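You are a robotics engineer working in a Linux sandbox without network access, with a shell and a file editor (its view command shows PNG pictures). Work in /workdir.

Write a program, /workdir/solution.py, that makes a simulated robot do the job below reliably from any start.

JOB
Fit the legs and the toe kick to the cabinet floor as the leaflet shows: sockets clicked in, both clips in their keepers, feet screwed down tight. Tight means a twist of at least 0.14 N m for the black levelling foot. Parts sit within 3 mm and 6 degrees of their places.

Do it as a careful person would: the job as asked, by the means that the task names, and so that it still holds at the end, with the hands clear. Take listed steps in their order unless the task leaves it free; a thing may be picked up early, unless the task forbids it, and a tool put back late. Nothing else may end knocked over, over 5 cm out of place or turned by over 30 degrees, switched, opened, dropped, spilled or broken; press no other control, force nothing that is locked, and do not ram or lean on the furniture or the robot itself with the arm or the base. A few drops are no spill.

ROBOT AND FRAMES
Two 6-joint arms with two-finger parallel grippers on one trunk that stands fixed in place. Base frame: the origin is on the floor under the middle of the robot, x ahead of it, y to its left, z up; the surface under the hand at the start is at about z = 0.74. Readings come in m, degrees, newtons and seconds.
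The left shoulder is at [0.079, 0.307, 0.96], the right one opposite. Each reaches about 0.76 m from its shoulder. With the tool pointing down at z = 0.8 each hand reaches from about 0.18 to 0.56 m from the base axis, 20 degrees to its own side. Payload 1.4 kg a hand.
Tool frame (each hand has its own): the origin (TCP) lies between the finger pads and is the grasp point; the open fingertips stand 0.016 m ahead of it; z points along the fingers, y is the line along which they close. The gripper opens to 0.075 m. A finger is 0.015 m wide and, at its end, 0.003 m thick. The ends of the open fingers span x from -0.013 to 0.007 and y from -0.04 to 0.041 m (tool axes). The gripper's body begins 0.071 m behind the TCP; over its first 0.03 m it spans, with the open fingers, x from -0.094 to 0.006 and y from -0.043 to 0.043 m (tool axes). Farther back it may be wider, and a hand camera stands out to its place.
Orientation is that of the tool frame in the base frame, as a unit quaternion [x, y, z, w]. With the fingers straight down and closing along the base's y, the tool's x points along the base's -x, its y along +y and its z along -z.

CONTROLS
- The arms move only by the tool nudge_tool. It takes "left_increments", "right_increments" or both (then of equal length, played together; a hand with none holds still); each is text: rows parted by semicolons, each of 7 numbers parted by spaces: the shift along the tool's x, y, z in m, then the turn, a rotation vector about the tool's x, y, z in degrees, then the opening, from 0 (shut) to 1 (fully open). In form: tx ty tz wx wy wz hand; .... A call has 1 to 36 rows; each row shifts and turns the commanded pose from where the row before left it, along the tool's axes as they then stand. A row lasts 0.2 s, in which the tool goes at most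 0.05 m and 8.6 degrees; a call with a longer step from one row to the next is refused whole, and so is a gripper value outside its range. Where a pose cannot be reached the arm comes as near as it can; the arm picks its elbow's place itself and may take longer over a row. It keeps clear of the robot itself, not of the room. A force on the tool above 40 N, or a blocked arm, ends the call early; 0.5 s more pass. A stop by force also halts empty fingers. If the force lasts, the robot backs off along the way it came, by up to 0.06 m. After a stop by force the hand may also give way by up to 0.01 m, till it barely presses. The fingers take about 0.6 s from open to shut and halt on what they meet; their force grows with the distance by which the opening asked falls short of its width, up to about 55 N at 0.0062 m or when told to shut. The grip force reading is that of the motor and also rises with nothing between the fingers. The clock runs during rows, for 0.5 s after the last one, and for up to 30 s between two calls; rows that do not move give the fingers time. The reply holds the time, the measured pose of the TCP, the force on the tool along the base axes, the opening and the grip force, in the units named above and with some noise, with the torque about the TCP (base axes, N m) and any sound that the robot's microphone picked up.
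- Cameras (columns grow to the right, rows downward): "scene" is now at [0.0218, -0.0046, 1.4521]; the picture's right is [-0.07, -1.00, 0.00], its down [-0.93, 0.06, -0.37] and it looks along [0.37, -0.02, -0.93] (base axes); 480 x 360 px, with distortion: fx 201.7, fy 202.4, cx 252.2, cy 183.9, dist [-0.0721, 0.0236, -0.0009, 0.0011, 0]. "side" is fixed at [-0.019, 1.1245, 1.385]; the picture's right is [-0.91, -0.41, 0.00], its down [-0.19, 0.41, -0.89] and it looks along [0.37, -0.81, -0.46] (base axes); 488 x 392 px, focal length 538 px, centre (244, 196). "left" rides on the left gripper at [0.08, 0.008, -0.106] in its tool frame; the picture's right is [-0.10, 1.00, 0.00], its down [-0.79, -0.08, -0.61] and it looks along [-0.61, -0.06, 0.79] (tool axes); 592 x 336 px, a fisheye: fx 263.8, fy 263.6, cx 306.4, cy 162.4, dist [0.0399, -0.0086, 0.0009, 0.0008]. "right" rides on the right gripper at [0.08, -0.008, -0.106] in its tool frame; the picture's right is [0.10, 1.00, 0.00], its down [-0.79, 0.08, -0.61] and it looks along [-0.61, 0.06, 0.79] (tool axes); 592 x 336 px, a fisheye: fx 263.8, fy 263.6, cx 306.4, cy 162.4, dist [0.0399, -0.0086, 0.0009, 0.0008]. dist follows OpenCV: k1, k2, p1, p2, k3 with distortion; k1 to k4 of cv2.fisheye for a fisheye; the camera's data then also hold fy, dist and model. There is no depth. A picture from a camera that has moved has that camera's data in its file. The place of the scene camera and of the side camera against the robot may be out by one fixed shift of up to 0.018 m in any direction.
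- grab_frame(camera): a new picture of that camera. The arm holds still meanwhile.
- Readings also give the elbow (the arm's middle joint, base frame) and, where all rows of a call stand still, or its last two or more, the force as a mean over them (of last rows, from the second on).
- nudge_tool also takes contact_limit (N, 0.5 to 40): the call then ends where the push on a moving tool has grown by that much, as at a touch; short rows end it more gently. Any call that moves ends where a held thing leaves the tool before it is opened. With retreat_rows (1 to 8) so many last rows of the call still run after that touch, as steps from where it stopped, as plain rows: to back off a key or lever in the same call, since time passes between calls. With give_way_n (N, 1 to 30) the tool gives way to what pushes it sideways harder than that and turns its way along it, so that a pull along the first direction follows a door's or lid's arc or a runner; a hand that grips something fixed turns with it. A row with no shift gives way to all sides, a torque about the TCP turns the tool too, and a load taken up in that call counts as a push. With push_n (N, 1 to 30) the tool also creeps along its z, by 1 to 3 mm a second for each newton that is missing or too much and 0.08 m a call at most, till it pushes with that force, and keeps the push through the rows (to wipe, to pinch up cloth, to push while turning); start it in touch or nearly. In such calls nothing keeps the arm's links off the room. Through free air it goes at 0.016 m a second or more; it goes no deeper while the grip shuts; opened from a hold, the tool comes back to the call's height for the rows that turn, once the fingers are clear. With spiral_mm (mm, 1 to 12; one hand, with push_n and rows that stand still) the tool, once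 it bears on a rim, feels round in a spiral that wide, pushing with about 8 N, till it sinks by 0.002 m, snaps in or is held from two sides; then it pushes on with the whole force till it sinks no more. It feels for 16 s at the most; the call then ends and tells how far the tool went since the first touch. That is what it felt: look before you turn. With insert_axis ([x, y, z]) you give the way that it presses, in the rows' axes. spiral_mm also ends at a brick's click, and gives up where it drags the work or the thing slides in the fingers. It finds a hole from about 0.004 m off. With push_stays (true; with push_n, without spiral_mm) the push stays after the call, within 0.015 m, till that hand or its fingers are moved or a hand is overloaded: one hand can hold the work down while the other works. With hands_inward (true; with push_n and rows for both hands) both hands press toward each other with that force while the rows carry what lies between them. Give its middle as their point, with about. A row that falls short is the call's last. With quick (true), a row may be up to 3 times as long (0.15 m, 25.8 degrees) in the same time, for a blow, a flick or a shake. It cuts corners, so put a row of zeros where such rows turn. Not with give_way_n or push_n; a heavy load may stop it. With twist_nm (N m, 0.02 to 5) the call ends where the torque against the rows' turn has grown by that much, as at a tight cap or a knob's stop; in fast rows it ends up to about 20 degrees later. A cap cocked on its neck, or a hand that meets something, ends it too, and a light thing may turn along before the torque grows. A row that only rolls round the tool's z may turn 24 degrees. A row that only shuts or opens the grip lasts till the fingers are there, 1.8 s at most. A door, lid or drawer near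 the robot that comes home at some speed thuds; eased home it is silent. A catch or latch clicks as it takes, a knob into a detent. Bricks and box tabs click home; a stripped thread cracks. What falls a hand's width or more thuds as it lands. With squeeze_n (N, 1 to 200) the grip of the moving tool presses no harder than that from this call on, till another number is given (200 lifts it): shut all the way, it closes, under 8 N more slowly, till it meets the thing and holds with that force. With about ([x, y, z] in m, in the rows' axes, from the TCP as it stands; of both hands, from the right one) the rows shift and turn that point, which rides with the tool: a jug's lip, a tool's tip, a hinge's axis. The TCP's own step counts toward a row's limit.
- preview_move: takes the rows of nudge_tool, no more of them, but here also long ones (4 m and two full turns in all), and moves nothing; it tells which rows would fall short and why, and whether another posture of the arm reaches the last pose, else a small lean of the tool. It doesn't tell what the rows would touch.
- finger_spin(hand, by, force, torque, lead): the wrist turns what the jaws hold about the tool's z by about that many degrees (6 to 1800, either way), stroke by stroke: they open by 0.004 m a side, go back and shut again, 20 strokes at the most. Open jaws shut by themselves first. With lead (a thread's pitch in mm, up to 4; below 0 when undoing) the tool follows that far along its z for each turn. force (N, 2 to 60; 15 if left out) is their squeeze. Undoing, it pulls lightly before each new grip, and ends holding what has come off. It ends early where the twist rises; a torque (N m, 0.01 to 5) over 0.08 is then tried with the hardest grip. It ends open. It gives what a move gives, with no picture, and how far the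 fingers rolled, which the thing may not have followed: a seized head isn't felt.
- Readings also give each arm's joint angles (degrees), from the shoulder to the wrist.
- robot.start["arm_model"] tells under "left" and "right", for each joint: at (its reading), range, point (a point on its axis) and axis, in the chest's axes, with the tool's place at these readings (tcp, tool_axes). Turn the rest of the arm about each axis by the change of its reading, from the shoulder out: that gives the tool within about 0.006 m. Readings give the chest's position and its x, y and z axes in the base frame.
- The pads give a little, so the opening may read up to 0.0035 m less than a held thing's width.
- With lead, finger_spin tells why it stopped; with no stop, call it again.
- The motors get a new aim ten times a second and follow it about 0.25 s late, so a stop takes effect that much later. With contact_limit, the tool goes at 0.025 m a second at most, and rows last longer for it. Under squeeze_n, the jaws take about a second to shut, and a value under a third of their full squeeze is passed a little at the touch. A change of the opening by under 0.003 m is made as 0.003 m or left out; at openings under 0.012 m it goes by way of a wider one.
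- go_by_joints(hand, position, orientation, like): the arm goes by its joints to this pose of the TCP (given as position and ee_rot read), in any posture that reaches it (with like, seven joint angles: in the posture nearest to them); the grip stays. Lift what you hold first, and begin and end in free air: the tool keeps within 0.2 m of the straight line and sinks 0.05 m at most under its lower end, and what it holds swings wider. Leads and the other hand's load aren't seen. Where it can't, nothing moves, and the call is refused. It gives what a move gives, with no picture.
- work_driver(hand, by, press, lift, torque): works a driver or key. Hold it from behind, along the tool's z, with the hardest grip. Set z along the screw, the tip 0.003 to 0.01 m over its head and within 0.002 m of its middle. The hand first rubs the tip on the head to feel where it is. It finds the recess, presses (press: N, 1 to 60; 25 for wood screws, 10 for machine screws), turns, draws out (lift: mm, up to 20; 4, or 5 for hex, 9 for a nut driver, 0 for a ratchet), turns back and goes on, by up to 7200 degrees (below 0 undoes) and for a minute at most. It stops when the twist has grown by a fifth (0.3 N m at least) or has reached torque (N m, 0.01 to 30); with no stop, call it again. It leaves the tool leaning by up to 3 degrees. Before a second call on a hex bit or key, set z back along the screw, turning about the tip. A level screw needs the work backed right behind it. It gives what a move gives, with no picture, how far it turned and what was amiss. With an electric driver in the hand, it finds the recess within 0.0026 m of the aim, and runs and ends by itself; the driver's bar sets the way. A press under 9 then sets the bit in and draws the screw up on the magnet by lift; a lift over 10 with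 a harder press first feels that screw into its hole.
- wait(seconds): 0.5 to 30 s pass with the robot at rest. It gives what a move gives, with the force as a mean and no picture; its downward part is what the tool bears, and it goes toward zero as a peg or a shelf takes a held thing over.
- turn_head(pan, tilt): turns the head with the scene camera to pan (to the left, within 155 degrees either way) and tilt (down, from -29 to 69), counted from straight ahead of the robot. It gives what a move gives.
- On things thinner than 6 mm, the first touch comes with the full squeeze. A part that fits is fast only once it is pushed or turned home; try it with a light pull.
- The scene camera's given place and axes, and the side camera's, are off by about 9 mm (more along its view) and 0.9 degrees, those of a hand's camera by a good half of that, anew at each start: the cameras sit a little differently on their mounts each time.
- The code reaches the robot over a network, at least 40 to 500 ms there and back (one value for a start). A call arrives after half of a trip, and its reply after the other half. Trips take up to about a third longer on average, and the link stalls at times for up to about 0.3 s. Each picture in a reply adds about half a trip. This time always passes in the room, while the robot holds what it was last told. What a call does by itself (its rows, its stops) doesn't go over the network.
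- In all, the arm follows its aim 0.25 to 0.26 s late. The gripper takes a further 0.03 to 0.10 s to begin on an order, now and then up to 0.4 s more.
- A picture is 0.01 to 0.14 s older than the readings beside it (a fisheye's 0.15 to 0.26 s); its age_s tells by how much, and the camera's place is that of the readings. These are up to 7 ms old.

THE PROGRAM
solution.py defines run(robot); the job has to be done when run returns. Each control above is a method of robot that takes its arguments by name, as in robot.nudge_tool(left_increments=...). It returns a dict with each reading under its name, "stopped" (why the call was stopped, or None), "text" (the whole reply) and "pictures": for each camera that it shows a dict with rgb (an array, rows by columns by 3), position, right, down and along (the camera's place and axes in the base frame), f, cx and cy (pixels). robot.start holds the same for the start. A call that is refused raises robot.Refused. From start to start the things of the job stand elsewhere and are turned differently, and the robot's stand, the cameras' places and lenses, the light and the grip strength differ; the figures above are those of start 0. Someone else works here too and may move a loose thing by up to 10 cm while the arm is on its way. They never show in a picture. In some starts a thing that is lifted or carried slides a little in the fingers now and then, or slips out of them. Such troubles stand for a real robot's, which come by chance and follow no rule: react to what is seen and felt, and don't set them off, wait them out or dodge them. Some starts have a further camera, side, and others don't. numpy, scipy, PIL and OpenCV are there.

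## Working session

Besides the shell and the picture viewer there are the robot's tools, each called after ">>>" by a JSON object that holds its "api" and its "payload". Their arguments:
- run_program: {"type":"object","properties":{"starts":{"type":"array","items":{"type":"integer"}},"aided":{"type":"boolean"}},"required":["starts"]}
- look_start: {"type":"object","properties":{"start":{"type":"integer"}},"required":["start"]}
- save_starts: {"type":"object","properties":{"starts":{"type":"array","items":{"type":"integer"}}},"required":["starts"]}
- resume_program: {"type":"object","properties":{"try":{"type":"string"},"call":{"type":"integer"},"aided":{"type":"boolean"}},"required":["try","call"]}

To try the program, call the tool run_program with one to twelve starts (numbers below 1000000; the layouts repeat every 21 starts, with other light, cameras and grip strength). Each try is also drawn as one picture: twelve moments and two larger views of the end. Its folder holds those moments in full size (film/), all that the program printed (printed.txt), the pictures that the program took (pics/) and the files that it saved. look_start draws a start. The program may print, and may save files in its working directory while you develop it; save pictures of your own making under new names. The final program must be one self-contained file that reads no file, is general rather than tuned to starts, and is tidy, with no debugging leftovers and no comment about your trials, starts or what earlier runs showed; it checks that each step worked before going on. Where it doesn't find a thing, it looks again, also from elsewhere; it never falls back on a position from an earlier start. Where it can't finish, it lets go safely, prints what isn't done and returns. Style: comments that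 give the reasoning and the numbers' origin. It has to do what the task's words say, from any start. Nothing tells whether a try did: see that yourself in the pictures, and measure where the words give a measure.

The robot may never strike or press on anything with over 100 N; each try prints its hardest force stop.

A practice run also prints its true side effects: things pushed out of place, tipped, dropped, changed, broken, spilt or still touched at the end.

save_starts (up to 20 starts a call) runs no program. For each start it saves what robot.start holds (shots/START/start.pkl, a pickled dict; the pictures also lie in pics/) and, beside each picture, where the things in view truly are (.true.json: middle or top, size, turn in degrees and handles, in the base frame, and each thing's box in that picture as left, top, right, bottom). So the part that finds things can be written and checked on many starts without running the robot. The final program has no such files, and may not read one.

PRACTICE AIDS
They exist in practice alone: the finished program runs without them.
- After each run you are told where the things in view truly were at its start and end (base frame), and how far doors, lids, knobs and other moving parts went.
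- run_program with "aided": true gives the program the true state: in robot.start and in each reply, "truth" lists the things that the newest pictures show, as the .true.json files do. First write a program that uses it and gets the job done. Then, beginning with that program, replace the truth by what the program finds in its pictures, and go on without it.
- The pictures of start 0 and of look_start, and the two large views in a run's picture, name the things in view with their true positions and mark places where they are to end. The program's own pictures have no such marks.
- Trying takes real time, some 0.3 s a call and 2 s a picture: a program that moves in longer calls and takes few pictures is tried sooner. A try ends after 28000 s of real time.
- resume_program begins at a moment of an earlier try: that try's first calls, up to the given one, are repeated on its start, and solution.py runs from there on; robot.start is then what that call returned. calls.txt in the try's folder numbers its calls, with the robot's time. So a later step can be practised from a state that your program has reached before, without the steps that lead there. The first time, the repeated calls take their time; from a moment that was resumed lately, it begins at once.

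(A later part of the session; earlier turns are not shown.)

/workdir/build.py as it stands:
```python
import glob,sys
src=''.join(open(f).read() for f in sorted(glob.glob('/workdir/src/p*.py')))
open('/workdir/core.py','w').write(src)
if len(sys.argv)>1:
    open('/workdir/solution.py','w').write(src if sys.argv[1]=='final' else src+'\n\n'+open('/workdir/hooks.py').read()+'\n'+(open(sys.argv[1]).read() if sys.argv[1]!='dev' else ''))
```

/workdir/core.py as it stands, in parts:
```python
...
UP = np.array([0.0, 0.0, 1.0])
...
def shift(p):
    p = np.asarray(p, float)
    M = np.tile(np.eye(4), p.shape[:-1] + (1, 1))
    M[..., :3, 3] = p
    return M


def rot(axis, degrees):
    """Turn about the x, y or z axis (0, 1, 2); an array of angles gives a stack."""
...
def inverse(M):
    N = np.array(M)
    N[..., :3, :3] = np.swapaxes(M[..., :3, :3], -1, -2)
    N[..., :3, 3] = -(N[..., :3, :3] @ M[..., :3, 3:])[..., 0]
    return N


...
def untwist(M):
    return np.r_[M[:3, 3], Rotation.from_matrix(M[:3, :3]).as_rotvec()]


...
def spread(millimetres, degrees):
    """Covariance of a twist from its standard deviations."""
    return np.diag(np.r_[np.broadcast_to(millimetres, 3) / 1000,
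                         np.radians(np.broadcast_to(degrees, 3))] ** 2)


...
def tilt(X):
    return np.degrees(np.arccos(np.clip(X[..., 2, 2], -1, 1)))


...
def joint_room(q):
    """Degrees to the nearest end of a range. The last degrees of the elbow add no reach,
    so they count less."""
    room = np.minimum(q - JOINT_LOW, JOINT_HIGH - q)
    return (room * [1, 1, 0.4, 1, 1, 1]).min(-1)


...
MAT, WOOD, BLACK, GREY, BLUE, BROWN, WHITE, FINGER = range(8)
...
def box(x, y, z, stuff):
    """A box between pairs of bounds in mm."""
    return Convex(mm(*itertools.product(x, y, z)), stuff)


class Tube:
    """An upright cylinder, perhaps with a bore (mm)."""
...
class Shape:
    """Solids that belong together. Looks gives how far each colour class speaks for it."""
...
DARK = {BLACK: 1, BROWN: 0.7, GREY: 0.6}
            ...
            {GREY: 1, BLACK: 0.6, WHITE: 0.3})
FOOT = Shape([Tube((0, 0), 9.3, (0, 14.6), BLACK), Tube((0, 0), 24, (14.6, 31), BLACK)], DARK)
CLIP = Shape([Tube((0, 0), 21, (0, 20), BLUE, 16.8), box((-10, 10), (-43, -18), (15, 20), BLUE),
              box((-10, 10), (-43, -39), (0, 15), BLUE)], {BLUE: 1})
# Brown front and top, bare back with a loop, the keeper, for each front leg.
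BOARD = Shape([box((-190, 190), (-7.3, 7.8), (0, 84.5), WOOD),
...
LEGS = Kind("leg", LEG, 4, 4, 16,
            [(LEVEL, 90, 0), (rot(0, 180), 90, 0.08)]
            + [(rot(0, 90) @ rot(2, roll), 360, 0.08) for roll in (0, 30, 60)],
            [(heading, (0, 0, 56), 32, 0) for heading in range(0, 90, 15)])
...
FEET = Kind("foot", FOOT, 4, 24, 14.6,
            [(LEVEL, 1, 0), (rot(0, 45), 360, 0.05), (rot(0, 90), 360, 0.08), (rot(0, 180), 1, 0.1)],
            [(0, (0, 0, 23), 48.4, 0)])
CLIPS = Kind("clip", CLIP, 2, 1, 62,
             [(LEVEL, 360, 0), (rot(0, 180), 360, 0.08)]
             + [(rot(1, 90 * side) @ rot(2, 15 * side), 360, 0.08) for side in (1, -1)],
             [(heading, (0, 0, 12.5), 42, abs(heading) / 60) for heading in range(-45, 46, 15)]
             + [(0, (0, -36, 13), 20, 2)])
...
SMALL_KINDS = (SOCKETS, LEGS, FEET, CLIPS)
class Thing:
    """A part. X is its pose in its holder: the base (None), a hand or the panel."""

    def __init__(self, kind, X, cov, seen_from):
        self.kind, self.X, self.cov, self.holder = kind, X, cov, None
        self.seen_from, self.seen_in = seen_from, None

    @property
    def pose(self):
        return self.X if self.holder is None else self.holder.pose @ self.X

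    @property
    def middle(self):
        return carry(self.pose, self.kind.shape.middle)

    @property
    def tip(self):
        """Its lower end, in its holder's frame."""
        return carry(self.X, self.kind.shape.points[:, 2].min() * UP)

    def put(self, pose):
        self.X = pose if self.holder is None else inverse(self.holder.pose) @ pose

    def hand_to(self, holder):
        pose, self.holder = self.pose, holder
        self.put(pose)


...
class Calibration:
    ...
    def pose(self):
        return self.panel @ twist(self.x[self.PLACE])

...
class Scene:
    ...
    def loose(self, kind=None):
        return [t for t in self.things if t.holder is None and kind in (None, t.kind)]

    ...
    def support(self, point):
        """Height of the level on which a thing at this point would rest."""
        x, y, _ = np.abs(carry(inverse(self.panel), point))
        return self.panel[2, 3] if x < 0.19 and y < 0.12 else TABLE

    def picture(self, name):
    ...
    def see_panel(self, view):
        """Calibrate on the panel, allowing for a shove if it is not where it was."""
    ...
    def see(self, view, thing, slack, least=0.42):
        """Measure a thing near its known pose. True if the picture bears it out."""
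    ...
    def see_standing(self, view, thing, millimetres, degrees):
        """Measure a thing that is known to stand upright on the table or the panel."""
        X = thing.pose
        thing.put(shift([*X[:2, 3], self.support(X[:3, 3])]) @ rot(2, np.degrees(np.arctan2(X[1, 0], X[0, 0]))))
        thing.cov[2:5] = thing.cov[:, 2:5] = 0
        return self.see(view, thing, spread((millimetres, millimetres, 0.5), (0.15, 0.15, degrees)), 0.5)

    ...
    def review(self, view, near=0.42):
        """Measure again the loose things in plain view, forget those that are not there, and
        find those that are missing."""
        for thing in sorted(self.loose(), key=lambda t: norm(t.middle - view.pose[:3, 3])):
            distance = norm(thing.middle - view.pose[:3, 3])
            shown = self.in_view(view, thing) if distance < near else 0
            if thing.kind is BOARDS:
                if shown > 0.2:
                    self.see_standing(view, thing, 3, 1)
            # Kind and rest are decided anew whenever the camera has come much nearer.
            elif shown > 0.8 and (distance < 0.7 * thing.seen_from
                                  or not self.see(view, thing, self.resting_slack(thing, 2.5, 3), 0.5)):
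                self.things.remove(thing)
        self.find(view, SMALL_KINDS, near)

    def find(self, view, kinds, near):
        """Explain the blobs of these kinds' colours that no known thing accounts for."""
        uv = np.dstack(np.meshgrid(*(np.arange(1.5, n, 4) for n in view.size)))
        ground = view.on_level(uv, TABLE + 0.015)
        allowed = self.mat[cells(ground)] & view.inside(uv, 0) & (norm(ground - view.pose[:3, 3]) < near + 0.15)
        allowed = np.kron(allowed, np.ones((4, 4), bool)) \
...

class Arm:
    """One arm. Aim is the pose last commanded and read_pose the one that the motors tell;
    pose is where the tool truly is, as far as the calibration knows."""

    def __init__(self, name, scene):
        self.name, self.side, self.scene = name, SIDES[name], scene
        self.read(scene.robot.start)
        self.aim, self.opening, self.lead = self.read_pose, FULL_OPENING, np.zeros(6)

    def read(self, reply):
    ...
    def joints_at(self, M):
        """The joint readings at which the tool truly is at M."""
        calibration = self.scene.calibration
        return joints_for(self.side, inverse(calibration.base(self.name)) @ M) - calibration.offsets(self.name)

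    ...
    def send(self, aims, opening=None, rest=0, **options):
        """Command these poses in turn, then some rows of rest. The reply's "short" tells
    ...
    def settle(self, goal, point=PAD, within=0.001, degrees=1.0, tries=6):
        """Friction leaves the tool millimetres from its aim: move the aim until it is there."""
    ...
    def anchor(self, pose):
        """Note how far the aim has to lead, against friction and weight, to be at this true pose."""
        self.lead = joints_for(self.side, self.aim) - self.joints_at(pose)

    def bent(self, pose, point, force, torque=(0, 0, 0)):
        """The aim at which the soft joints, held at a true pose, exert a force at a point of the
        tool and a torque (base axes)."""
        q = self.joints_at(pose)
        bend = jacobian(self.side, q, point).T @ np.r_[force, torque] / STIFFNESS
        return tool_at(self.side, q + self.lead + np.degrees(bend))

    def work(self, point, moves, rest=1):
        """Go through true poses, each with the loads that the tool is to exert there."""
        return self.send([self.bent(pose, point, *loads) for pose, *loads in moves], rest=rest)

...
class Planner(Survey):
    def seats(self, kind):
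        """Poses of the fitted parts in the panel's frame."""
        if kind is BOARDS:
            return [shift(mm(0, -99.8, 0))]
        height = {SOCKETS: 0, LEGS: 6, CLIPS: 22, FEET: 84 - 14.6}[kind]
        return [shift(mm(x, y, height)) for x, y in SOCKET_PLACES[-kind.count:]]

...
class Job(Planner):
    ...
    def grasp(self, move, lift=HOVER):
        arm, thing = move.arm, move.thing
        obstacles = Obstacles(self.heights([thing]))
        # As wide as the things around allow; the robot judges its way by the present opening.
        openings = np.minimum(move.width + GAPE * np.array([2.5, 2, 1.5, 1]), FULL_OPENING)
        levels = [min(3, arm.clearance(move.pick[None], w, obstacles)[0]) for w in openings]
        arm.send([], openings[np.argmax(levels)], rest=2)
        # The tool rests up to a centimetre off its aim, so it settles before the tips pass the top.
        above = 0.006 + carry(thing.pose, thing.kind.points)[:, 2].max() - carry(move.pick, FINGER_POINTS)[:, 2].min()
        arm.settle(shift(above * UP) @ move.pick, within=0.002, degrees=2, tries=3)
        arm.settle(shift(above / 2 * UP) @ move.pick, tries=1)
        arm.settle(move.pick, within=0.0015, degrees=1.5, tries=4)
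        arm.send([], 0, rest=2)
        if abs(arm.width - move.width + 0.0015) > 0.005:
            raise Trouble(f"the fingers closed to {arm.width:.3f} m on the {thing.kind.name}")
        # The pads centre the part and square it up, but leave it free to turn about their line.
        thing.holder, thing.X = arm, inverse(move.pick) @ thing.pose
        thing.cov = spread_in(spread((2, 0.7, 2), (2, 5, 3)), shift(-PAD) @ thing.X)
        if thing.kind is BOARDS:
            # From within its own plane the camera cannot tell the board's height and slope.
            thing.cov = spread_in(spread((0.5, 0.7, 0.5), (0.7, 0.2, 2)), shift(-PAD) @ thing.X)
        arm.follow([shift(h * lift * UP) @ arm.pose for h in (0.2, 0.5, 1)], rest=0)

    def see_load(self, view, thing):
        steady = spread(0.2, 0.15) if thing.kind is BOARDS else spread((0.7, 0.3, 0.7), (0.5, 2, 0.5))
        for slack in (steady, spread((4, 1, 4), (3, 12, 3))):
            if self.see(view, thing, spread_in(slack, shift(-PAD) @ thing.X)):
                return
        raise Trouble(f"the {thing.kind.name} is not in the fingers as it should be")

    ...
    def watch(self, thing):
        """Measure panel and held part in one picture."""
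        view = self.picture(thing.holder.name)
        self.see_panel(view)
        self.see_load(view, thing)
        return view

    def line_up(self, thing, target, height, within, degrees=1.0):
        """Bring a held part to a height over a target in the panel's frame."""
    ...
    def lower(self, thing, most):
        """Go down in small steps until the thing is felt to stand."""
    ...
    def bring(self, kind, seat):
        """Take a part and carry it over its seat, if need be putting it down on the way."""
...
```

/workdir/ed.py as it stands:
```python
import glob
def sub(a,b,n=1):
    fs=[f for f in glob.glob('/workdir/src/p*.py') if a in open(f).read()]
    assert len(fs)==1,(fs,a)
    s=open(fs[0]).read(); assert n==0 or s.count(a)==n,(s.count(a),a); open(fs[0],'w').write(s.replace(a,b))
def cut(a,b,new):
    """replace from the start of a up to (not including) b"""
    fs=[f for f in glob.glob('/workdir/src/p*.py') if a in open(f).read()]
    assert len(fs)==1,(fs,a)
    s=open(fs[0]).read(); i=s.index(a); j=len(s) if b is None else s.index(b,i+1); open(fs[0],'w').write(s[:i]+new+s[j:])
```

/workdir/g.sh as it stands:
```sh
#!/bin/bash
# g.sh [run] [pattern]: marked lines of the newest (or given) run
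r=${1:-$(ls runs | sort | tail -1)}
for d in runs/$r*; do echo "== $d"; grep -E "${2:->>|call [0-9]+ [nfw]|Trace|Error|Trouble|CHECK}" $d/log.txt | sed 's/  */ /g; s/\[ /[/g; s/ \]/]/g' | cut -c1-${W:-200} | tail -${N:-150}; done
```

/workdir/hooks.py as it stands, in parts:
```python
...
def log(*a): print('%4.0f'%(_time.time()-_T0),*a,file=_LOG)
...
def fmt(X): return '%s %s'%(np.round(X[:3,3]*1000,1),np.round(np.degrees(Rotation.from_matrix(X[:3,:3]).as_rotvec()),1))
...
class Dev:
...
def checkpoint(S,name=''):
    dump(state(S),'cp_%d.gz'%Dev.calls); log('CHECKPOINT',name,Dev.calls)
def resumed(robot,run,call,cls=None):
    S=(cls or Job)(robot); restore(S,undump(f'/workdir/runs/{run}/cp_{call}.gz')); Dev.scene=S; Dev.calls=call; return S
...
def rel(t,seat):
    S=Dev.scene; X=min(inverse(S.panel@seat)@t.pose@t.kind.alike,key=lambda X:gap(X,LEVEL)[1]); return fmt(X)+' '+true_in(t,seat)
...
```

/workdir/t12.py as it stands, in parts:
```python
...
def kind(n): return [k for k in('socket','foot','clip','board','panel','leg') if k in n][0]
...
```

```bash
cd /workdir && python3 - <<'EOF'
from ed import *
cut('FOOT = Shape(','# Brown front','''FOOT = Shape([Tube((0, 0), 9.3, (0, 17.5), BLACK), Tube((0, 0), 23.3, (17.5, 31.3), BLACK)], DARK)
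CLIP = Shape([Tube((0, 0), 21.3, (0, 20), BLUE, 16.5), box((-10.2, 10.2), (-42.8, -18), (15.5, 20), BLUE),
              box((-10.2, 10.2), (-42.8, -38.5), (0, 15.5), BLUE)], {BLUE: 1})
''')
sub('[(0, (0, 0, 23), 48.4, 0)]','[(0, (0, 0, 24.5), 47.6, 0)]')
sub('(0, 0, 12.5), 42, abs','(0, 0, 12.5), 42.6, abs')
sub('''    @property
    def tip(self):''','''    @property
    def heading(self):
        return np.degrees(np.arctan2(self.pose[1, 0], self.pose[0, 0]))

    @property
    def tip(self):''')
sub('''rot(2, np.degrees(np.arctan2(X[1, 0], X[0, 0]))))''','''rot(2, thing.heading))''')
sub('''        X = thing.pose
        thing.put(shift([*X[:2, 3], self.support(X[:3, 3])])''','''        X = thing.pose
        thing.put(shift([*X[:2, 3], self.support(X[:3, 3])])''')
sub('''                self.things.remove(thing)
        self.find(view, SMALL_KINDS, near)
''','''                self.things.remove(thing)
        self.find(view, SMALL_KINDS, near)
        # A leg, foot or clip that seems nearly upright is so exactly, as nothing could prop it.
        for thing in self.loose():
            if thing.seen_in is view and thing.kind in (LEGS, FEET, CLIPS) and tilt(thing.pose) < 9:
                middle = thing.kind.shape.middle
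                thing.put(shift(thing.middle) @ rot(2, thing.heading) @ shift(-middle))
''')
sub('''class Arm:
''','''class Arm:
''')
sub('''    def work(self, point, moves, rest=1):
        """Go through true poses, each with the loads that the tool is to exert there."""
        return self.send([self.bent(pose, point, *loads) for pose, *loads in moves], rest=rest)''','''    def work(self, point, moves, opening=None, rest=1, **options):
        """Go through true poses, each with the loads that the tool is to exert there."""
        return self.send([self.bent(pose, point, *loads) for pose, *loads in moves], opening, rest, **options)''')
sub('spread((2, 0.7, 2), (2, 5, 3))','spread((1.5, 0.7, 1.5), (1.5, 2, 3))')
sub('spread((0.7, 0.3, 0.7), (0.5, 2, 0.5))','spread((0.5, 0.3, 0.5), (0.5, 1, 0.5))')
EOF
cat > e3.py <<'EOF'
def Tz(A,r): return r[A.name+'_ft_torque'][2]
@guarded
def run(robot):
    S=resumed(robot,'028_start8',417)
    seat=S.seats(FEET)[2]
    m=S.bring(FEET,seat); A,t=m.arm,m.thing; log('>> width',A.width); checkpoint(S)
    goal=S.line_up(t,seat,0.022,0.002); goal=S.line_up(t,seat,0.018,0.0006); S.lower(t,0.02); S.watch(t); checkpoint(S)
    G=inverse(t.X); F0=goal@t.X; h=(t.pose[2,3]-F0[2,3]); tip=t.tip
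    def M(phi,h): return shift(h*UP)@F0@rot(2,phi)@G
    ph=np.arange(-352,353,8.); q=A.joints_at(M(ph,0.005)); ok=joint_room(q)>8; i=j=44
    while ok[i-1]: i-=1
    while ok[j+1]: j+=1
    lo,hi=ph[i],ph[j]; log('>> range',lo,hi); phi=0
    for k in range(12):
        way=np.arange(phi,lo-1,-7.5)
        r=A.work(tip,[(M(p,h+(p-phi)/360*0.0025),-(4 if k==0 else 2)*UP) for p in way],twist_nm=0.12,squeeze_n=15 if k==0 else 8)
        now=np.degrees(untwist(inverse(M(lo,0)@t.X)@A.pose@inverse(G))[5])+lo; h+=(now-phi)/360*0.0025
        log('>> stroke',k,'%.0f'%now,'h%.1f'%(h*1000),fmt(inverse(M(now,0))@A.pose),'F',A.force,'T',r[A.name+'_ft_torque'],A.width,r[A.name+'_grasp_force'])
        r=A.work(tip,[(M(now,h),0*UP)],0.064,rest=3); t.put(shift(h*UP)@F0) if t.holder is not A else None
        if t.holder is A: t.hand_to(S.calibration)
        A.work(tip,[(M(p,h),0*UP) for p in np.linspace(now,hi,2+int((hi-now)/7.5))],rest=1); phi=hi
        A.settle(M(hi,h),tip,0.001,tries=2); A.anchor(M(hi,h))
        v=S.picture(A.name); S.see_panel(v); S.see(v,t,spread(1,1),0.3); log('>> view',Dev.pics,'q%.2f'%Dev.last.quality,rel(t,seat))
        if now>lo+10 and h<0.003: break
        A.send([],0,rest=2,squeeze_n=8)
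    checkpoint(S)
    A.send([],0,rest=2,squeeze_n=200)
    out=[]
    for p in np.arange(hi,hi-100,-2.):
        r=A.work(tip,[(M(p,h),0*UP)],rest=2); out.append('%.0f:%.1f:%.2f'%(hi-p,hi-np.degrees(untwist(inverse(M(p,0)@inverse(G))@A.pose@inverse(G))[5])-p,Tz(A,r)))
        if 'heard' in r['text'] or abs(Tz(A,r))>2: break
    log('>>',' '.join(out))
EOF
python3 build.py e3.py
```

```text
(no output)
```

>>> {"api": "resume_program", "payload": {"try": "028_start8", "call": 417, "aided": true}}

```text
start 8: the program ran to its end; ended at 1156 s after 122 calls; force stops 0; side effects: plinth foot2 is still touched; picture: runs/029_start8/film.png
truly, at the start (base frame, m): cabinet floor panel middle [0.403, 0.046, 0.749], turned -87.0 degrees; grey cabinet leg middle [0.653, 0.304, 0.779], turned 82.0 degrees; grey cabinet leg middle [0.483, 0.287, 0.779], turned 0.0 degrees; grey cabinet leg middle [0.315, -0.308, 0.779], turned -42.0 degrees; grey cabinet leg middle [0.583, -0.434, 0.779], turned -74.0 degrees; blue toe kick clip middle [0.476, 0.552, 0.75], turned -121.0 degrees; blue toe kick clip middle [0.653, -0.281, 0.75], turned -158.0 degrees; brown toe kick board middle [0.207, 0.035, 0.782], turned 92.0 degrees; black leg socket middle [0.344, -0.399, 0.756], turned -43.0 degrees; black levelling foot middle [0.408, 0.413, 0.76], turned -31.0 degrees; black leg socket middle [0.38, -0.235, 0.759], turned -90.0 degrees; black levelling foot middle [0.565, 0.298, 0.755], turned 109.0 degrees; black leg socket middle [0.235, -0.357, 0.756], turned -167.0 degrees; black levelling foot middle [0.293, 0.301, 0.755], turned -144.0 degrees; black leg socket middle [0.493, -0.409, 0.756], turned 3.0 degrees; black levelling foot middle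 [0.581, 0.148, 0.755], turned 26.0 degrees
truly, at the end (base frame, m): cabinet floor panel middle [0.406, 0.044, 0.749], turned -91.0 degrees; grey cabinet leg middle [0.363, 0.175, 0.804], turned -7.0 degrees; grey cabinet leg middle [0.489, 0.172, 0.803], turned -1.0 degrees; grey cabinet leg middle [0.483, -0.087, 0.803], turned -1.0 degrees; grey cabinet leg middle [0.358, -0.085, 0.803], turned 89.0 degrees; blue toe kick clip middle [0.353, 0.175, 0.79], turned -92.0 degrees; blue toe kick clip middle [0.347, -0.084, 0.79], turned -91.0 degrees; brown toe kick board middle [0.312, 0.048, 0.8], turned -92.0 degrees; black leg socket middle [0.488, 0.172, 0.764], turned -91.0 degrees; black levelling foot middle [0.408, 0.413, 0.76], turned -31.0 degrees; black leg socket middle [0.483, -0.088, 0.764], turned -91.0 degrees; black levelling foot middle [0.565, 0.298, 0.755], turned 109.0 degrees; black leg socket middle [0.363, 0.175, 0.764], turned 89.0 degrees; black levelling foot middle [0.363, 0.175, 0.844], turned 132.0 degrees; black leg socket middle [0.358, -0.085, 0.764], turned 89.0 degrees; black levelling foot middle [0.581, 0.148, 0.755], turned 26.0 degrees
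```

```bash
cd /workdir && W=900 ./g.sh "" ">> [^ ]|plan|call [0-9]+ [nfw]|Trace|Error|Trouble|CHECK"
```

```text
== runs/029_start8
 92 plan foot [298 299 755] left c1.9 g24 w0.0 lean3 room16 roll39 -> lean0 room30 roll-3 [353 171 827] final 0.1s
 98 plan foot [295 297 757] left c1.0 g24 w0.0 lean0 room17 roll41 -> lean0 room30 roll-3 [353 171 827] final 0.1s
 104 >> width 0.0461
 104 CHECKPOINT 428
 104 >> watch 2 q0.69 [-1. -2.1 38.5] [0.9 -0.6 0.9] TRUE [-1.2 -3.3 39.1] y6 t0
 106 >> watch 3 q0.77 [0.6 0.1 22.7] [0.7 -0.1 0.2] TRUE [0.9 -0.4 23.1] y6 t1
 117 >> lower 877.9:-0.2 877.4:-0.7 875.4:0.5 873.9:0.8 871.7:1.9 870.6:2.3 870.2:10.1 [-0. 0.8 8.6] [0.5 -0.1 -0.2]
 118 >> watch 4 q0.75 [0.1 0.9 8.7] [0.5 -0. -0.3] TRUE [0.9 0.6 9.1] y4 t1
 118 CHECKPOINT 444
 118 >> range -112.0 120.0
 124 >> stroke 0 -112 h7.9 [0.6 0.5 -8.2] [-0.4 -0.1 -0.] F [1. 0.1 4.9] T [-0.04, -0.02, 0.02] 0.0464 18.4
 129 >> view 5 q0.78 [2. 0.7 9.1] [-0.5 1.6 -6.8] TRUE [-0.1 -0.4 9.1] y-2 t0
 141 >> stroke 1 -110 h6.3 [-1. -0.8 -6.3] [-0.2 0.3 0.1] F [1.7 -0.6 1.6] T [0.01, 0.03, 0.06] 0.047 7.0
 147 >> view 6 q0.77 [2.1 0.9 7.4] [-0.3 1.4 -0.] TRUE [0.9 -0.4 7.1] y-6 t0
 157 >> stroke 2 -114 h4.7 [-0.4 -1.9 -4.6] [0. 0.2 -3.7] F [0.8 0.1 4.2] T [0.03, 0.07, 0.08] 0.047 10.7
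 163 >> view 7 q0.76 [1.9 0.9 6.] [-0.4 1.4 -0.] TRUE [0.9 -0.4 6.1] y4 t0
 173 >> stroke 3 -114 h3.1 [-1. -3.1 -5.5] [0.2 0.2 -3.1] F [1.3 -0.6 2.8] T [0.01, 0.04, 0.06] 0.0473 10.8
 179 >> view 8 q0.79 [2.2 0.8 4.3] [-0.1 1.1 -0.] TRUE [-0.1 -0.4 4.1] y-2 t0
 187 >> stroke 4 -115 h1.5 [-0.5 -1.8 -1.3] [0.1 0.1 -3.7] F [0.7 0.1 2.6] T [0.04, 0.0, 0.02] 0.0467 9.1
 192 >> view 9 q0.76 [2.6 0.7 2.9] [0. 1.3 -0.] TRUE [0.9 -0.4 3.1] y-8 t0
 202 >> stroke 5 -115 h-0.2 [-1.4 -1.8 -0.3] [0.3 -0. -4.] F [2.5 -0.5 1.3] T [0.07, 0.05, 0.04] 0.047 11.1
 207 >> view 10 q0.76 [2.2 0.8 1.5] [-0.6 0.7 -0.] TRUE [0.9 -0.4 1.1] y2 t0
 218 >> stroke 6 -114 h-1.8 [-0.9 -0.8 1.2] [-0.5 0.1 -5.2] F [1.6 -1.7 -0.4] T [-0.03, -0.03, 0.29] 0.0473 7.5
 223 >> view 11 q0.78 [1.7 0.3 0.1] [-0.6 1. -0.] TRUE [-0.1 -1.4 0.1] y4 t0
 232 call 489 nudge_tool {'twist_nm': 0.12, 'squeeze_n': 8} stopped in row 29 (left hand): the held thing left the tool; the commanded pose is now the measured one
 232 >> stroke 7 -114 h-3.4 [10.5 -8.2 -2.5] [0.9 4.2 -31.4] F [0.5 1.1 2.4] T [-0.09, -0.04, -0.03] 0.0238 2.0
 239 >> view 12 q0.78 [1.9 0.5 -0.2] [-0.6 1.4 -0.] TRUE [0.9 -1.4 0.1] y4 t0
 249 >> stroke 8 -114 h-5.1 [2.7 0.4 2.3] [0. 0.9 -2.7] F [2.1 -0.6 0.1] T [0.02, -0.01, 0.18] 0.0473 6.7
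 254 >> view 13 q0.76 [2.5 0.6 -0.1] [-0.2 1.2 -0.] TRUE [-0.1 -0.4 0.1] y4 t0
 266 >> stroke 9 -116 h-6.7 [-1.5 -0.7 6.1] [-0.6 -0.2 -6.3] F [0.1 -0.4 -0.3] T [0.0, 0.06, 0.29] 0.0476 8.3
 273 >> view 14 q0.76 [1.6 0.6 -0.5] [-0.4 1.7 -0.] TRUE [0.9 -1.4 0.1] y6 t0
 283 >> stroke 10 -114 h-8.3 [-0.2 0.5 8.9] [0.2 0.2 -4.4] F [1.9 -1.7 -0.4] T [-0.03, -0.06, 0.16] 0.0476 5.8
 289 >> view 15 q0.30 [0.1 -0.3 -8.3] [-0. 0.1 -0.] TRUE [0.9 -0.4 0.1] y2 t0
 301 >> stroke 11 -115 h-9.9 [-1.7 -0.3 10.1] [-0.1 -0.4 -4.6] F [0.1 -1.6 0.9] T [-0.02, -0.01, 0.17] 0.0473 6.2
 306 >> view 16 q0.23 [0.1 -0.3 -10.] [-0. 0.1 -0.] TRUE [0.9 -1.4 0.1] y4 t0
 307 CHECKPOINT 520
 336 >> 0:-0.4:-0.04 2:0.4:0.05 4:1.5:0.24 6:2.5:0.43 8:3.3:0.65 10:3.8:0.90 12:4.5:1.17 14:4.8:1.36 16:8.2:1.11 18:9.9:1.21 20:11.2:1.34 22:12.5:1.44 24:13.8:1.61 26:15.2:1.71 28:17.1:1.68 30:18.1:1.82 32:19.6:1.82 34:20.9:2.03
```

```bash
cd /workdir && grep -E ">>|snap" runs/019_start8/log.txt | sed 's/  */ /g; s/\[ /[/g; s/ \]/]/g' | grep -B4 -A2 "snap" | cut -c1-140 | head -40
```

```text
 72 >> watch 15 q0.67 [-0.4 1.2 16.8] [-0.6 0.1 -0.2] TRUE [-0.4 0.4 17.5] y0 t0
 82 >> work 47 [0.4 0.5 4.8] [0.1 0.1 0.] F [0.8 -0.3 0.9] T [0.02, 0.01, 0.0] w40.9
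 84 >> work 48 [2. 0.1 -1.6] [-0.1 -0. -0.1] F [1.2 1. 15.6] T [-0.08, 0.12, -0.02] w40.9
 85 >> work 49 [0.7 -1.1 -2.7] [-0.2 -0.3 0.1] F [-1. -1. 19.2] T [-0.01, -0.02, -0.01] w40.9
 87 call 50 nudge_tool {} heard: snap
 87 >> work 50 [2.3 -1.3 -4.9] [-0.5 -0.5 -0.] F [-0.2 0.1 24.9] T [0.35, -0.34, 0.0] w40.9
 88 >> work 51 [0.2 1.4 0.5] [0.1 0.1 0.] F [-3.6 -2.1 -1.4] T [0.05, -0.24, -0.02] w40.9
 88 >> snap True
 91 >> let go socket [-0.2 0.3 0.3] [-0.4 -0.2 -0.] TRUE [-0.4 0.4 0.5] y0 t0
 116 >> watch 20 q0.64 [-89.3 19. 42.5] [-0.5 0.2 -1.8] TRUE [-88.2 17.1 42.5] y-2 t0
--
 148 >> work 92 [1.4 1.6 15.5] [0.6 0.4 -0.5] F [0. 0.4 -2.3] T [-0.01, -0.04, 0.03] w40.9
 149 >> watch 24 q0.65 [0.6 0.9 15.1] [0.6 0.7 -0.4] TRUE [0.3 -2.3 16.5] y-0 t1
 158 >> work 97 [-0.6 0.7 -0.2] [0.1 -0.1 0.2] F [-0.3 -0.4 1.2] T [0.08, 0.0, -0.02] w40.9
 161 >> work 98 [-2.1 0.5 -3.6] [-0.2 0. 0.4] F [-0.5 -0.6 17.1] T [0.05, -0.01, 0.04] w40.9
 162 call 99 nudge_tool {} heard: snap
 162 >> work 99 [-2.1 0.7 -5.1] [-0.2 0. 0.3] F [1.3 -0.9 21.6] T [0.1, 0.27, -0.04] w40.9
 164 >> work 100 [-0.7 1.2 -2.7] [0.3 -0.3 0.3] F [-1.7 0.4 1.5] T [0.12, 0.12, -0.03] w40.9
 164 >> snap True
 167 >> let go socket [-0.1 0.4 -1.3] [-0.4 -0.3 -0.] TRUE [0.3 -1.3 0.5] y0 t0
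 179 >> watch 27 q0.67 [0.4 0.7 32.1] [-0.6 -0.5 -0.6] TRUE [1.1 -0.8 32.5] y-0 t1
 182 >> watch 28 q0.69 [-0.3 1.1 18.7] [0. -0.1 0.1] TRUE [0.2 0.3 19.5] y0 t0
 190 >> work 118 [-0.1 0.5 0.5] [0.3 0.3 0.7] F [1.6 -0.5 4.3] T [-0.01, 0.04, 0.0] w40.9
 192 call 119 nudge_tool {} heard: snap
 192 >> work 119 [1.5 0.7 -2.6] [0.3 0. 0.5] F [2.4 3.7 19.6] T [-0.73, 0.35, 0.02] w40.9
 194 >> work 120 [0.8 1.2 -1.] [0.3 0.4 0.4] F [-0.9 3. 4.] T [-0.81, 0.12, 0.04] w40.9
 194 >> snap True
 197 >> let go socket [0. 0.3 0.6] [0.1 -0.4 0.3] TRUE [0.2 0.3 0.5] y0 t0
 210 >> watch 31 q0.74 [72. -11. 34.8] [0.9 0.3 -46.8] TRUE [72.4 -12.5 34.5] y-46 t1
--
 244 >> watch 35 q0.67 [1.5 1. 16.3] [0.3 -0.2 0.4] TRUE [0.9 -0.4 17.5] y2 t2
 255 >> work 162 [1.5 0.1 3.4] [-0.3 -0.5 -0.7] F [0.1 1.3 1.9] T [-0.02, 0.03, 0.0] w41.2
 257 >> work 163 [2.3 -0.5 -1.2] [-0.2 -0.7 -0.7] F [1.4 -1.1 13.9] T [0.18, 0.23, 0.04] w41.2
 259 >> work 164 [2.7 -0.9 -2.] [-0.3 -0.5 -1.] F [-0.8 0.2 18.8] T [0.29, 0.24, 0.0] w41.2
 260 call 165 nudge_tool {} heard: snap
 260 >> work 165 [3.4 -0.7 -2.9] [-0.1 -0.8 -0.8] F [-2.1 1.7 20.1] T [0.09, 0.08, -0.02] w40.9
 261 >> work 166 [2.1 0.6 -1.2] [0.2 -0.5 -0.8] F [-1.1 0.6 -3.4] T [-0.18, -0.89, -0.17] w40.9
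 261 >> snap True
 263 >> let go socket [0.3 0.5 -0.3] [-0.6 -0.4 0.1] TRUE [0.9 -0.4 0.5] y0 t0
 274 >> watch 38 q0.69 [1.6 -2.9 43.4] [-0.1 -1.1 -1.] TRUE [1.5 -3.7 43.] y-0 t2
```

```bash
cd /workdir && ls && wc -l src/*.py && cat build.py hooks.py ed.py g.sh
```

```text
__pycache__
b1.py
b2.py
b3.py
b4.py
b5.py
build.py
c1.py
c2.py
c3.py
cam.py
core.py
dev.py
e1.py
e2.py
e3.py
e4.py
e5.py
ed.py
fs.py
g.sh
hooks.py
kin.py
lg.sh
mont.py
pics
rect.py
rs.py
rs2.py
runs
rv.py
sf.py
shapefit.py
shapes.py
sheet.py
shots
solution.py
src
start0
t1.py
t10.py
t11.py
t12.py
t13.py
t14.py
t2.py
t20.py
t21.py
t22.py
t23.py
t3.py
t4.py
t5.py
t6.py
t7.py
t8.py
t9.py
tmp
tp.py
u1.py
u2.py
up.py
ut.py
vis.py
z.py
zc.py
  191 src/p1_geometry.py
  188 src/p2_shapes.py
  312 src/p3_vision.py
  134 src/p4_kinds.py
  453 src/p5_world.py
  202 src/p6_arm.py
   65 src/p7_survey.py
  110 src/p8_plan.py
  177 src/p9_job.py
 1832 total
import glob,sys
src=''.join(open(f).read() for f in sorted(glob.glob('/workdir/src/p*.py')))
open('/workdir/core.py','w').write(src)
if len(sys.argv)>1:
    open('/workdir/solution.py','w').write(src if sys.argv[1]=='final' else src+'\n\n'+open('/workdir/hooks.py').read()+'\n'+(open(sys.argv[1]).read() if sys.argv[1]!='dev' else ''))
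# ---- development hooks
import time as _time, pickle as _pickle, json as _json, glob as _glob, os as _os, traceback as _tb
np.set_printoptions(precision=1,suppress=True,linewidth=220)
_LOG=open('log.txt','w',buffering=1); _T0=_time.time(); _ST=int(_os.getcwd().split('start')[-1].split('_')[0])
def log(*a): print('%4.0f'%(_time.time()-_T0),*a,file=_LOG)
def kname(n): return [k for k in('socket','foot','clip','board','panel','leg') if k in n][0].replace('board','toe kick')
def yaw(X): return np.degrees(np.arctan2(X[1,0],X[0,0]))
def fmt(X): return '%s %s'%(np.round(X[:3,3]*1000,1),np.round(np.degrees(Rotation.from_matrix(X[:3,:3]).as_rotvec()),1))
_CENTRE={'socket':5.5,'leg':39,'foot':15.5}
class Dev:
    truth=[]; pics=0; calls=0; scene=None; last=None
def truth0():
    T={}
    for f in _glob.glob(f'/workdir/shots/{_ST%21}/pics/*.true.json'):
        for t in _json.load(open(f))['things']: T[(t['name'],tuple(t['centre']))]=t
    return list(T.values())
def versus(t,tr):
    if not tr: return '%s %s t%.0f'%(t.kind.name,np.round(t.middle*1000).astype(int),tilt(t.pose))
    u=min(tr,key=lambda u:norm(u['centre']-t.middle)); per=360/len(t.kind.alike); dy=(yaw(t.pose)-u['yaw']+per/2)%per-per/2
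    return '%s%s %s y%.0f t%.0f/%d d%.2f'%(t.kind.name,'' if kname(u['name'])==t.kind.name else '!='+kname(u['name']),np.round((t.middle-u['centre'])*1000).astype(int),dy if per>20 else 0,tilt(t.pose),u['tilt'],t.seen_from)
def panel_versus(S,tr):
    for u in tr:
        if 'panel' in u['name']: return 'panel err %s %.1f'%(np.round((S.panel[:3,3]-u['centre'])*1000-[0,0,9],1),(yaw(S.panel)-u['yaw']+180)%360-180)
def draw(v,bodies,s=2):
    im=cv2.resize((255*(v.rgb[:,:,::-1]/255.)**0.7).astype('uint8'),None,fx=s,fy=s,interpolation=cv2.INTER_CUBIC)
    for i,(sh,X) in enumerate(bodies):
        if sh in (HOUSING,PLATFORM): continue
        for p in Outline(v,sh,X,bodies[:i]+bodies[i+1:],1).uv: cv2.circle(im,tuple(int(a) for a in np.round((p+.5)*s-.5)),int(s>=4),(0,0,255),-1)
    return np.ascontiguousarray(im[::-1,::-1] if v.fisheye else im)
def state(S):
    import copy
    c=S.calibration
    return dict(cal=dict(c.__dict__),mat=S.mat,fixed=S.fixed,mats=dict(S.mats),
      things=[(t.kind.name,t.X,t.cov,t.seen_from,None if t.holder is None else 'panel' if t.holder is c else t.holder.name) for t in S.things],
      arms={n:{k:v for k,v in a.__dict__.items() if k!='scene'} for n,a in S.arms.items()})
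def restore(S,d):
    S.calibration.__dict__.update(d['cal']); S.mat,S.fixed,S.mats=d['mat'],d['fixed'],d['mats']; K={k.name:k for k in(*SMALL_KINDS,BOARDS)}; S.things=[]
    for n,a in d['arms'].items(): S.arms[n].__dict__.update(a)
    for k,X,cov,sf,h in d['things']:
        t=Thing(K[k],X,cov,sf); t.holder=None if h is None else S.calibration if h=='panel' else S.arms[h]; S.things.append(t)
def dump(o,name):
    import gzip
    with gzip.open(name,'wb',1) as f: _pickle.dump(o,f)
def undump(name):
    import gzip
    return _pickle.load(gzip.open(name,'rb'))
class Spy:
    def __init__(s,robot): s.r=robot; s.start=robot.start; s.Refused=robot.Refused; Dev.truth=robot.start.get('truth',[])
    def __getattr__(s,name):
        def f(**k):
            r=getattr(s.r,name)(**k); Dev.calls+=1
            if name=='grab_frame': Dev.pic=r['pictures'][k['camera']]; Dev.truth=r.get('truth',[])
            extra=[l for l in r['text'].split('\n') if not l.startswith(('t:','left_','right_','left joints','right joints','chest','head pan','stops so far'))]
            if extra and name!='grab_frame': log('  call',Dev.calls,name,{a:b for a,b in k.items() if 'incr' not in a},' | '.join(extra)[:400])
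            return r
        return f
def wrap(cls,name):
    def deco(g):
        old=getattr(cls,name); setattr(cls,name,lambda *a,**k:g(old,*a,**k))
    return deco
@wrap(Scene,'picture')
def _(old,S,name):
    v=old(S,name); Dev.pics+=1; v.number=Dev.pics; Dev.scene=S
    d=state(S); d['mat']=d['fixed']=None
    dump(dict(pic=Dev.pic,name=name,state=d,truth=Dev.truth),'v%03d.gz'%Dev.pics); log('picture',Dev.pics,name,'call',Dev.calls); return v
@wrap(Calibration,'learn')
def _(old,c,predict,view,fit):
    X,cov=c.expect(predict,view); old(c,predict,view,fit)
    log('  learn',predict.__name__,'q%.2f s%.2f n%.0f'%(fit.quality,fit.score,fit.support),fmt(inverse(X)@fit.X),'off',c.offsets(view.name) if view.name in SIDES else '',panel_versus(Dev.scene,Dev.truth) if c.panel is not None else '')
@wrap(Scene,'see')
def _(old,S,view,thing,*a,**k):
    X=thing.pose; r=old(S,view,thing,*a,**k); f=Dev.last
    log('  see',r,'q%.2f s%.2f n%.0f c%.2f'%(f.quality,f.score,f.support,f.colours()[0] if f.support else 0),fmt(inverse(X)@thing.pose),versus(thing,Dev.truth)); return r
@wrap(Scene,'add')
def _(old,S,thing):
    old(S,thing)
    if thing.seen_from<0.6 or thing.kind is BOARDS: log('  add',versus(thing,Dev.truth))
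_best_fit=best_fit
def best_fit(*a,**k):
    Dev.last=_best_fit(*a,**k); return Dev.last
def guarded(f):
    def run(robot):
        try: f(Spy(robot))
        except Exception: log(_tb.format_exc()); print(_tb.format_exc()[-300:])
    return run
@wrap(Arm,'settle')
def _(old,A,goal,point=PAD,*a,**k):
    n=Dev.calls; r=old(A,goal,point,*a,**k); o=A.off(goal,point); log('  settle',r,Dev.calls-n,o[:3]*1000,np.degrees(o[3:])); return r
@wrap(Planner,'plan')
def _(old,S,kind,seat):
    t0=_time.time(); m=old(S,kind,seat); hp=lambda M:'lean%.0f room%.0f roll%.0f'%(180-tilt(M),joint_room(m.arm.joints_at(M)),m.arm.joints_at(M)[5])
    log('plan',kind.name,np.round(m.thing.middle*1000).astype(int),m.arm.name,'c%.1f g%d w%.1f'%(m.cost,m.index[1],kind.costs[m.index[1]]),hp(m.pick),'->',hp(m.place),np.round(m.target[:3,3]*1000).astype(int),'final' if m.final else 'STAGE','%.1fs'%(_time.time()-t0)); return m
def checkpoint(S,name=''):
    dump(state(S),'cp_%d.gz'%Dev.calls); log('CHECKPOINT',name,Dev.calls)
def resumed(robot,run,call,cls=None):
    S=(cls or Job)(robot); restore(S,undump(f'/workdir/runs/{run}/cp_{call}.gz')); Dev.scene=S; Dev.calls=call; return S
def stat(A,goal,thing,tag):
    o=A.off(goal,thing.X[:3,3]); log(tag,'off',o[:3]*1000,np.degrees(o[3:]),'F',A.force,'w%.1f'%(A.width*1000),'aim-read',(A.aim-A.read_pose)[:3,3]*1000)
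def true_in(t,seat):
    P=[u for u in Dev.truth if 'panel' in u['name']]; 
    if not P or not Dev.truth: return 'no truth'
    P=P[0]; u=min(Dev.truth,key=lambda u:norm(u['centre']-t.middle)); S=Dev.scene
    F=shift(np.add(P['centre'],[0,0,.009]))@rot(2,np.clip((yaw(S.panel)-P['yaw']+180)%360-180,-.5,.5)+P['yaw'])@seat
    c={'socket':(0,0,5.5),'leg':(0,0,39),'foot':(0,0,15.5),'clip':(0,-11,10),'toe kick':(0,4,42.5)}[t.kind.name]; per=360/len(t.kind.alike)
    return 'TRUE %s y%.0f t%d'%(carry(inverse(F),u['centre'])*1000-c,(u['yaw']-yaw(F)+per/2)%per-per/2,u['tilt'])
def rel(t,seat):
    S=Dev.scene; X=min(inverse(S.panel@seat)@t.pose@t.kind.alike,key=lambda X:gap(X,LEVEL)[1]); return fmt(X)+' '+true_in(t,seat)
def seat_of(t): return min(Dev.scene.seats(t.kind),key=lambda X:norm(((Dev.scene.panel@X)[:3,3]-t.pose[:3,3])[:2]))
def read_rel(t): return fmt(min(inverse(Dev.scene.panel@seat_of(t))@t.pose@t.kind.alike,key=lambda X:gap(X,LEVEL)[1]))
@wrap(Arm,'work')
def _(old,A,*a,**k):
    r=old(A,*a,**k); log('>>   work',Dev.calls,read_rel(A.load) if A.load else '','F',A.force,'T',np.round(r[A.name+'_ft_torque'],2).tolist(),'w%.1f'%(A.width*1000)); return r
@wrap(Job,'watch')
def _(old,S,t):
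    v=old(S,t); log('>> watch',Dev.pics,'q%.2f'%Dev.last.quality,rel(t,seat_of(t))); return v
@wrap(Job,'lower')
def _(old,S,t,most):
    A=t.holder; o=A.send; z=[]
    def send(*a,**k):
        r=o(*a,**k); z.append((round(A.pose[2,3]*1000,1),round(A.force[2],1))); return r
    A.send=send; old(S,t,most); del A.send; log('>> lower',' '.join('%.1f:%.1f'%p for p in z),read_rel(t))
@wrap(Job,'board_error')
def _(old,S,t):
    e=old(S,t); log('>> board_error',e*1000,rel(t,seat_of(t))); return e
import glob
def sub(a,b,n=1):
    fs=[f for f in glob.glob('/workdir/src/p*.py') if a in open(f).read()]
    assert len(fs)==1,(fs,a)
    s=open(fs[0]).read(); assert n==0 or s.count(a)==n,(s.count(a),a); open(fs[0],'w').write(s.replace(a,b))
def cut(a,b,new):
    """replace from the start of a up to (not including) b"""
    fs=[f for f in glob.glob('/workdir/src/p*.py') if a in open(f).read()]
    assert len(fs)==1,(fs,a)
    s=open(fs[0]).read(); i=s.index(a); j=len(s) if b is None else s.index(b,i+1); open(fs[0],'w').write(s[:i]+new+s[j:])
#!/bin/bash
# g.sh [run] [pattern]: marked lines of the newest (or given) run
r=${1:-$(ls runs | sort | tail -1)}
for d in runs/$r*; do echo "== $d"; grep -E "${2:->>|call [0-9]+ [nfw]|Trace|Error|Trouble|CHECK}" $d/log.txt | sed 's/  */ /g; s/\[ /[/g; s/ \]/]/g' | cut -c1-${W:-200} | tail -${N:-150}; done
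```

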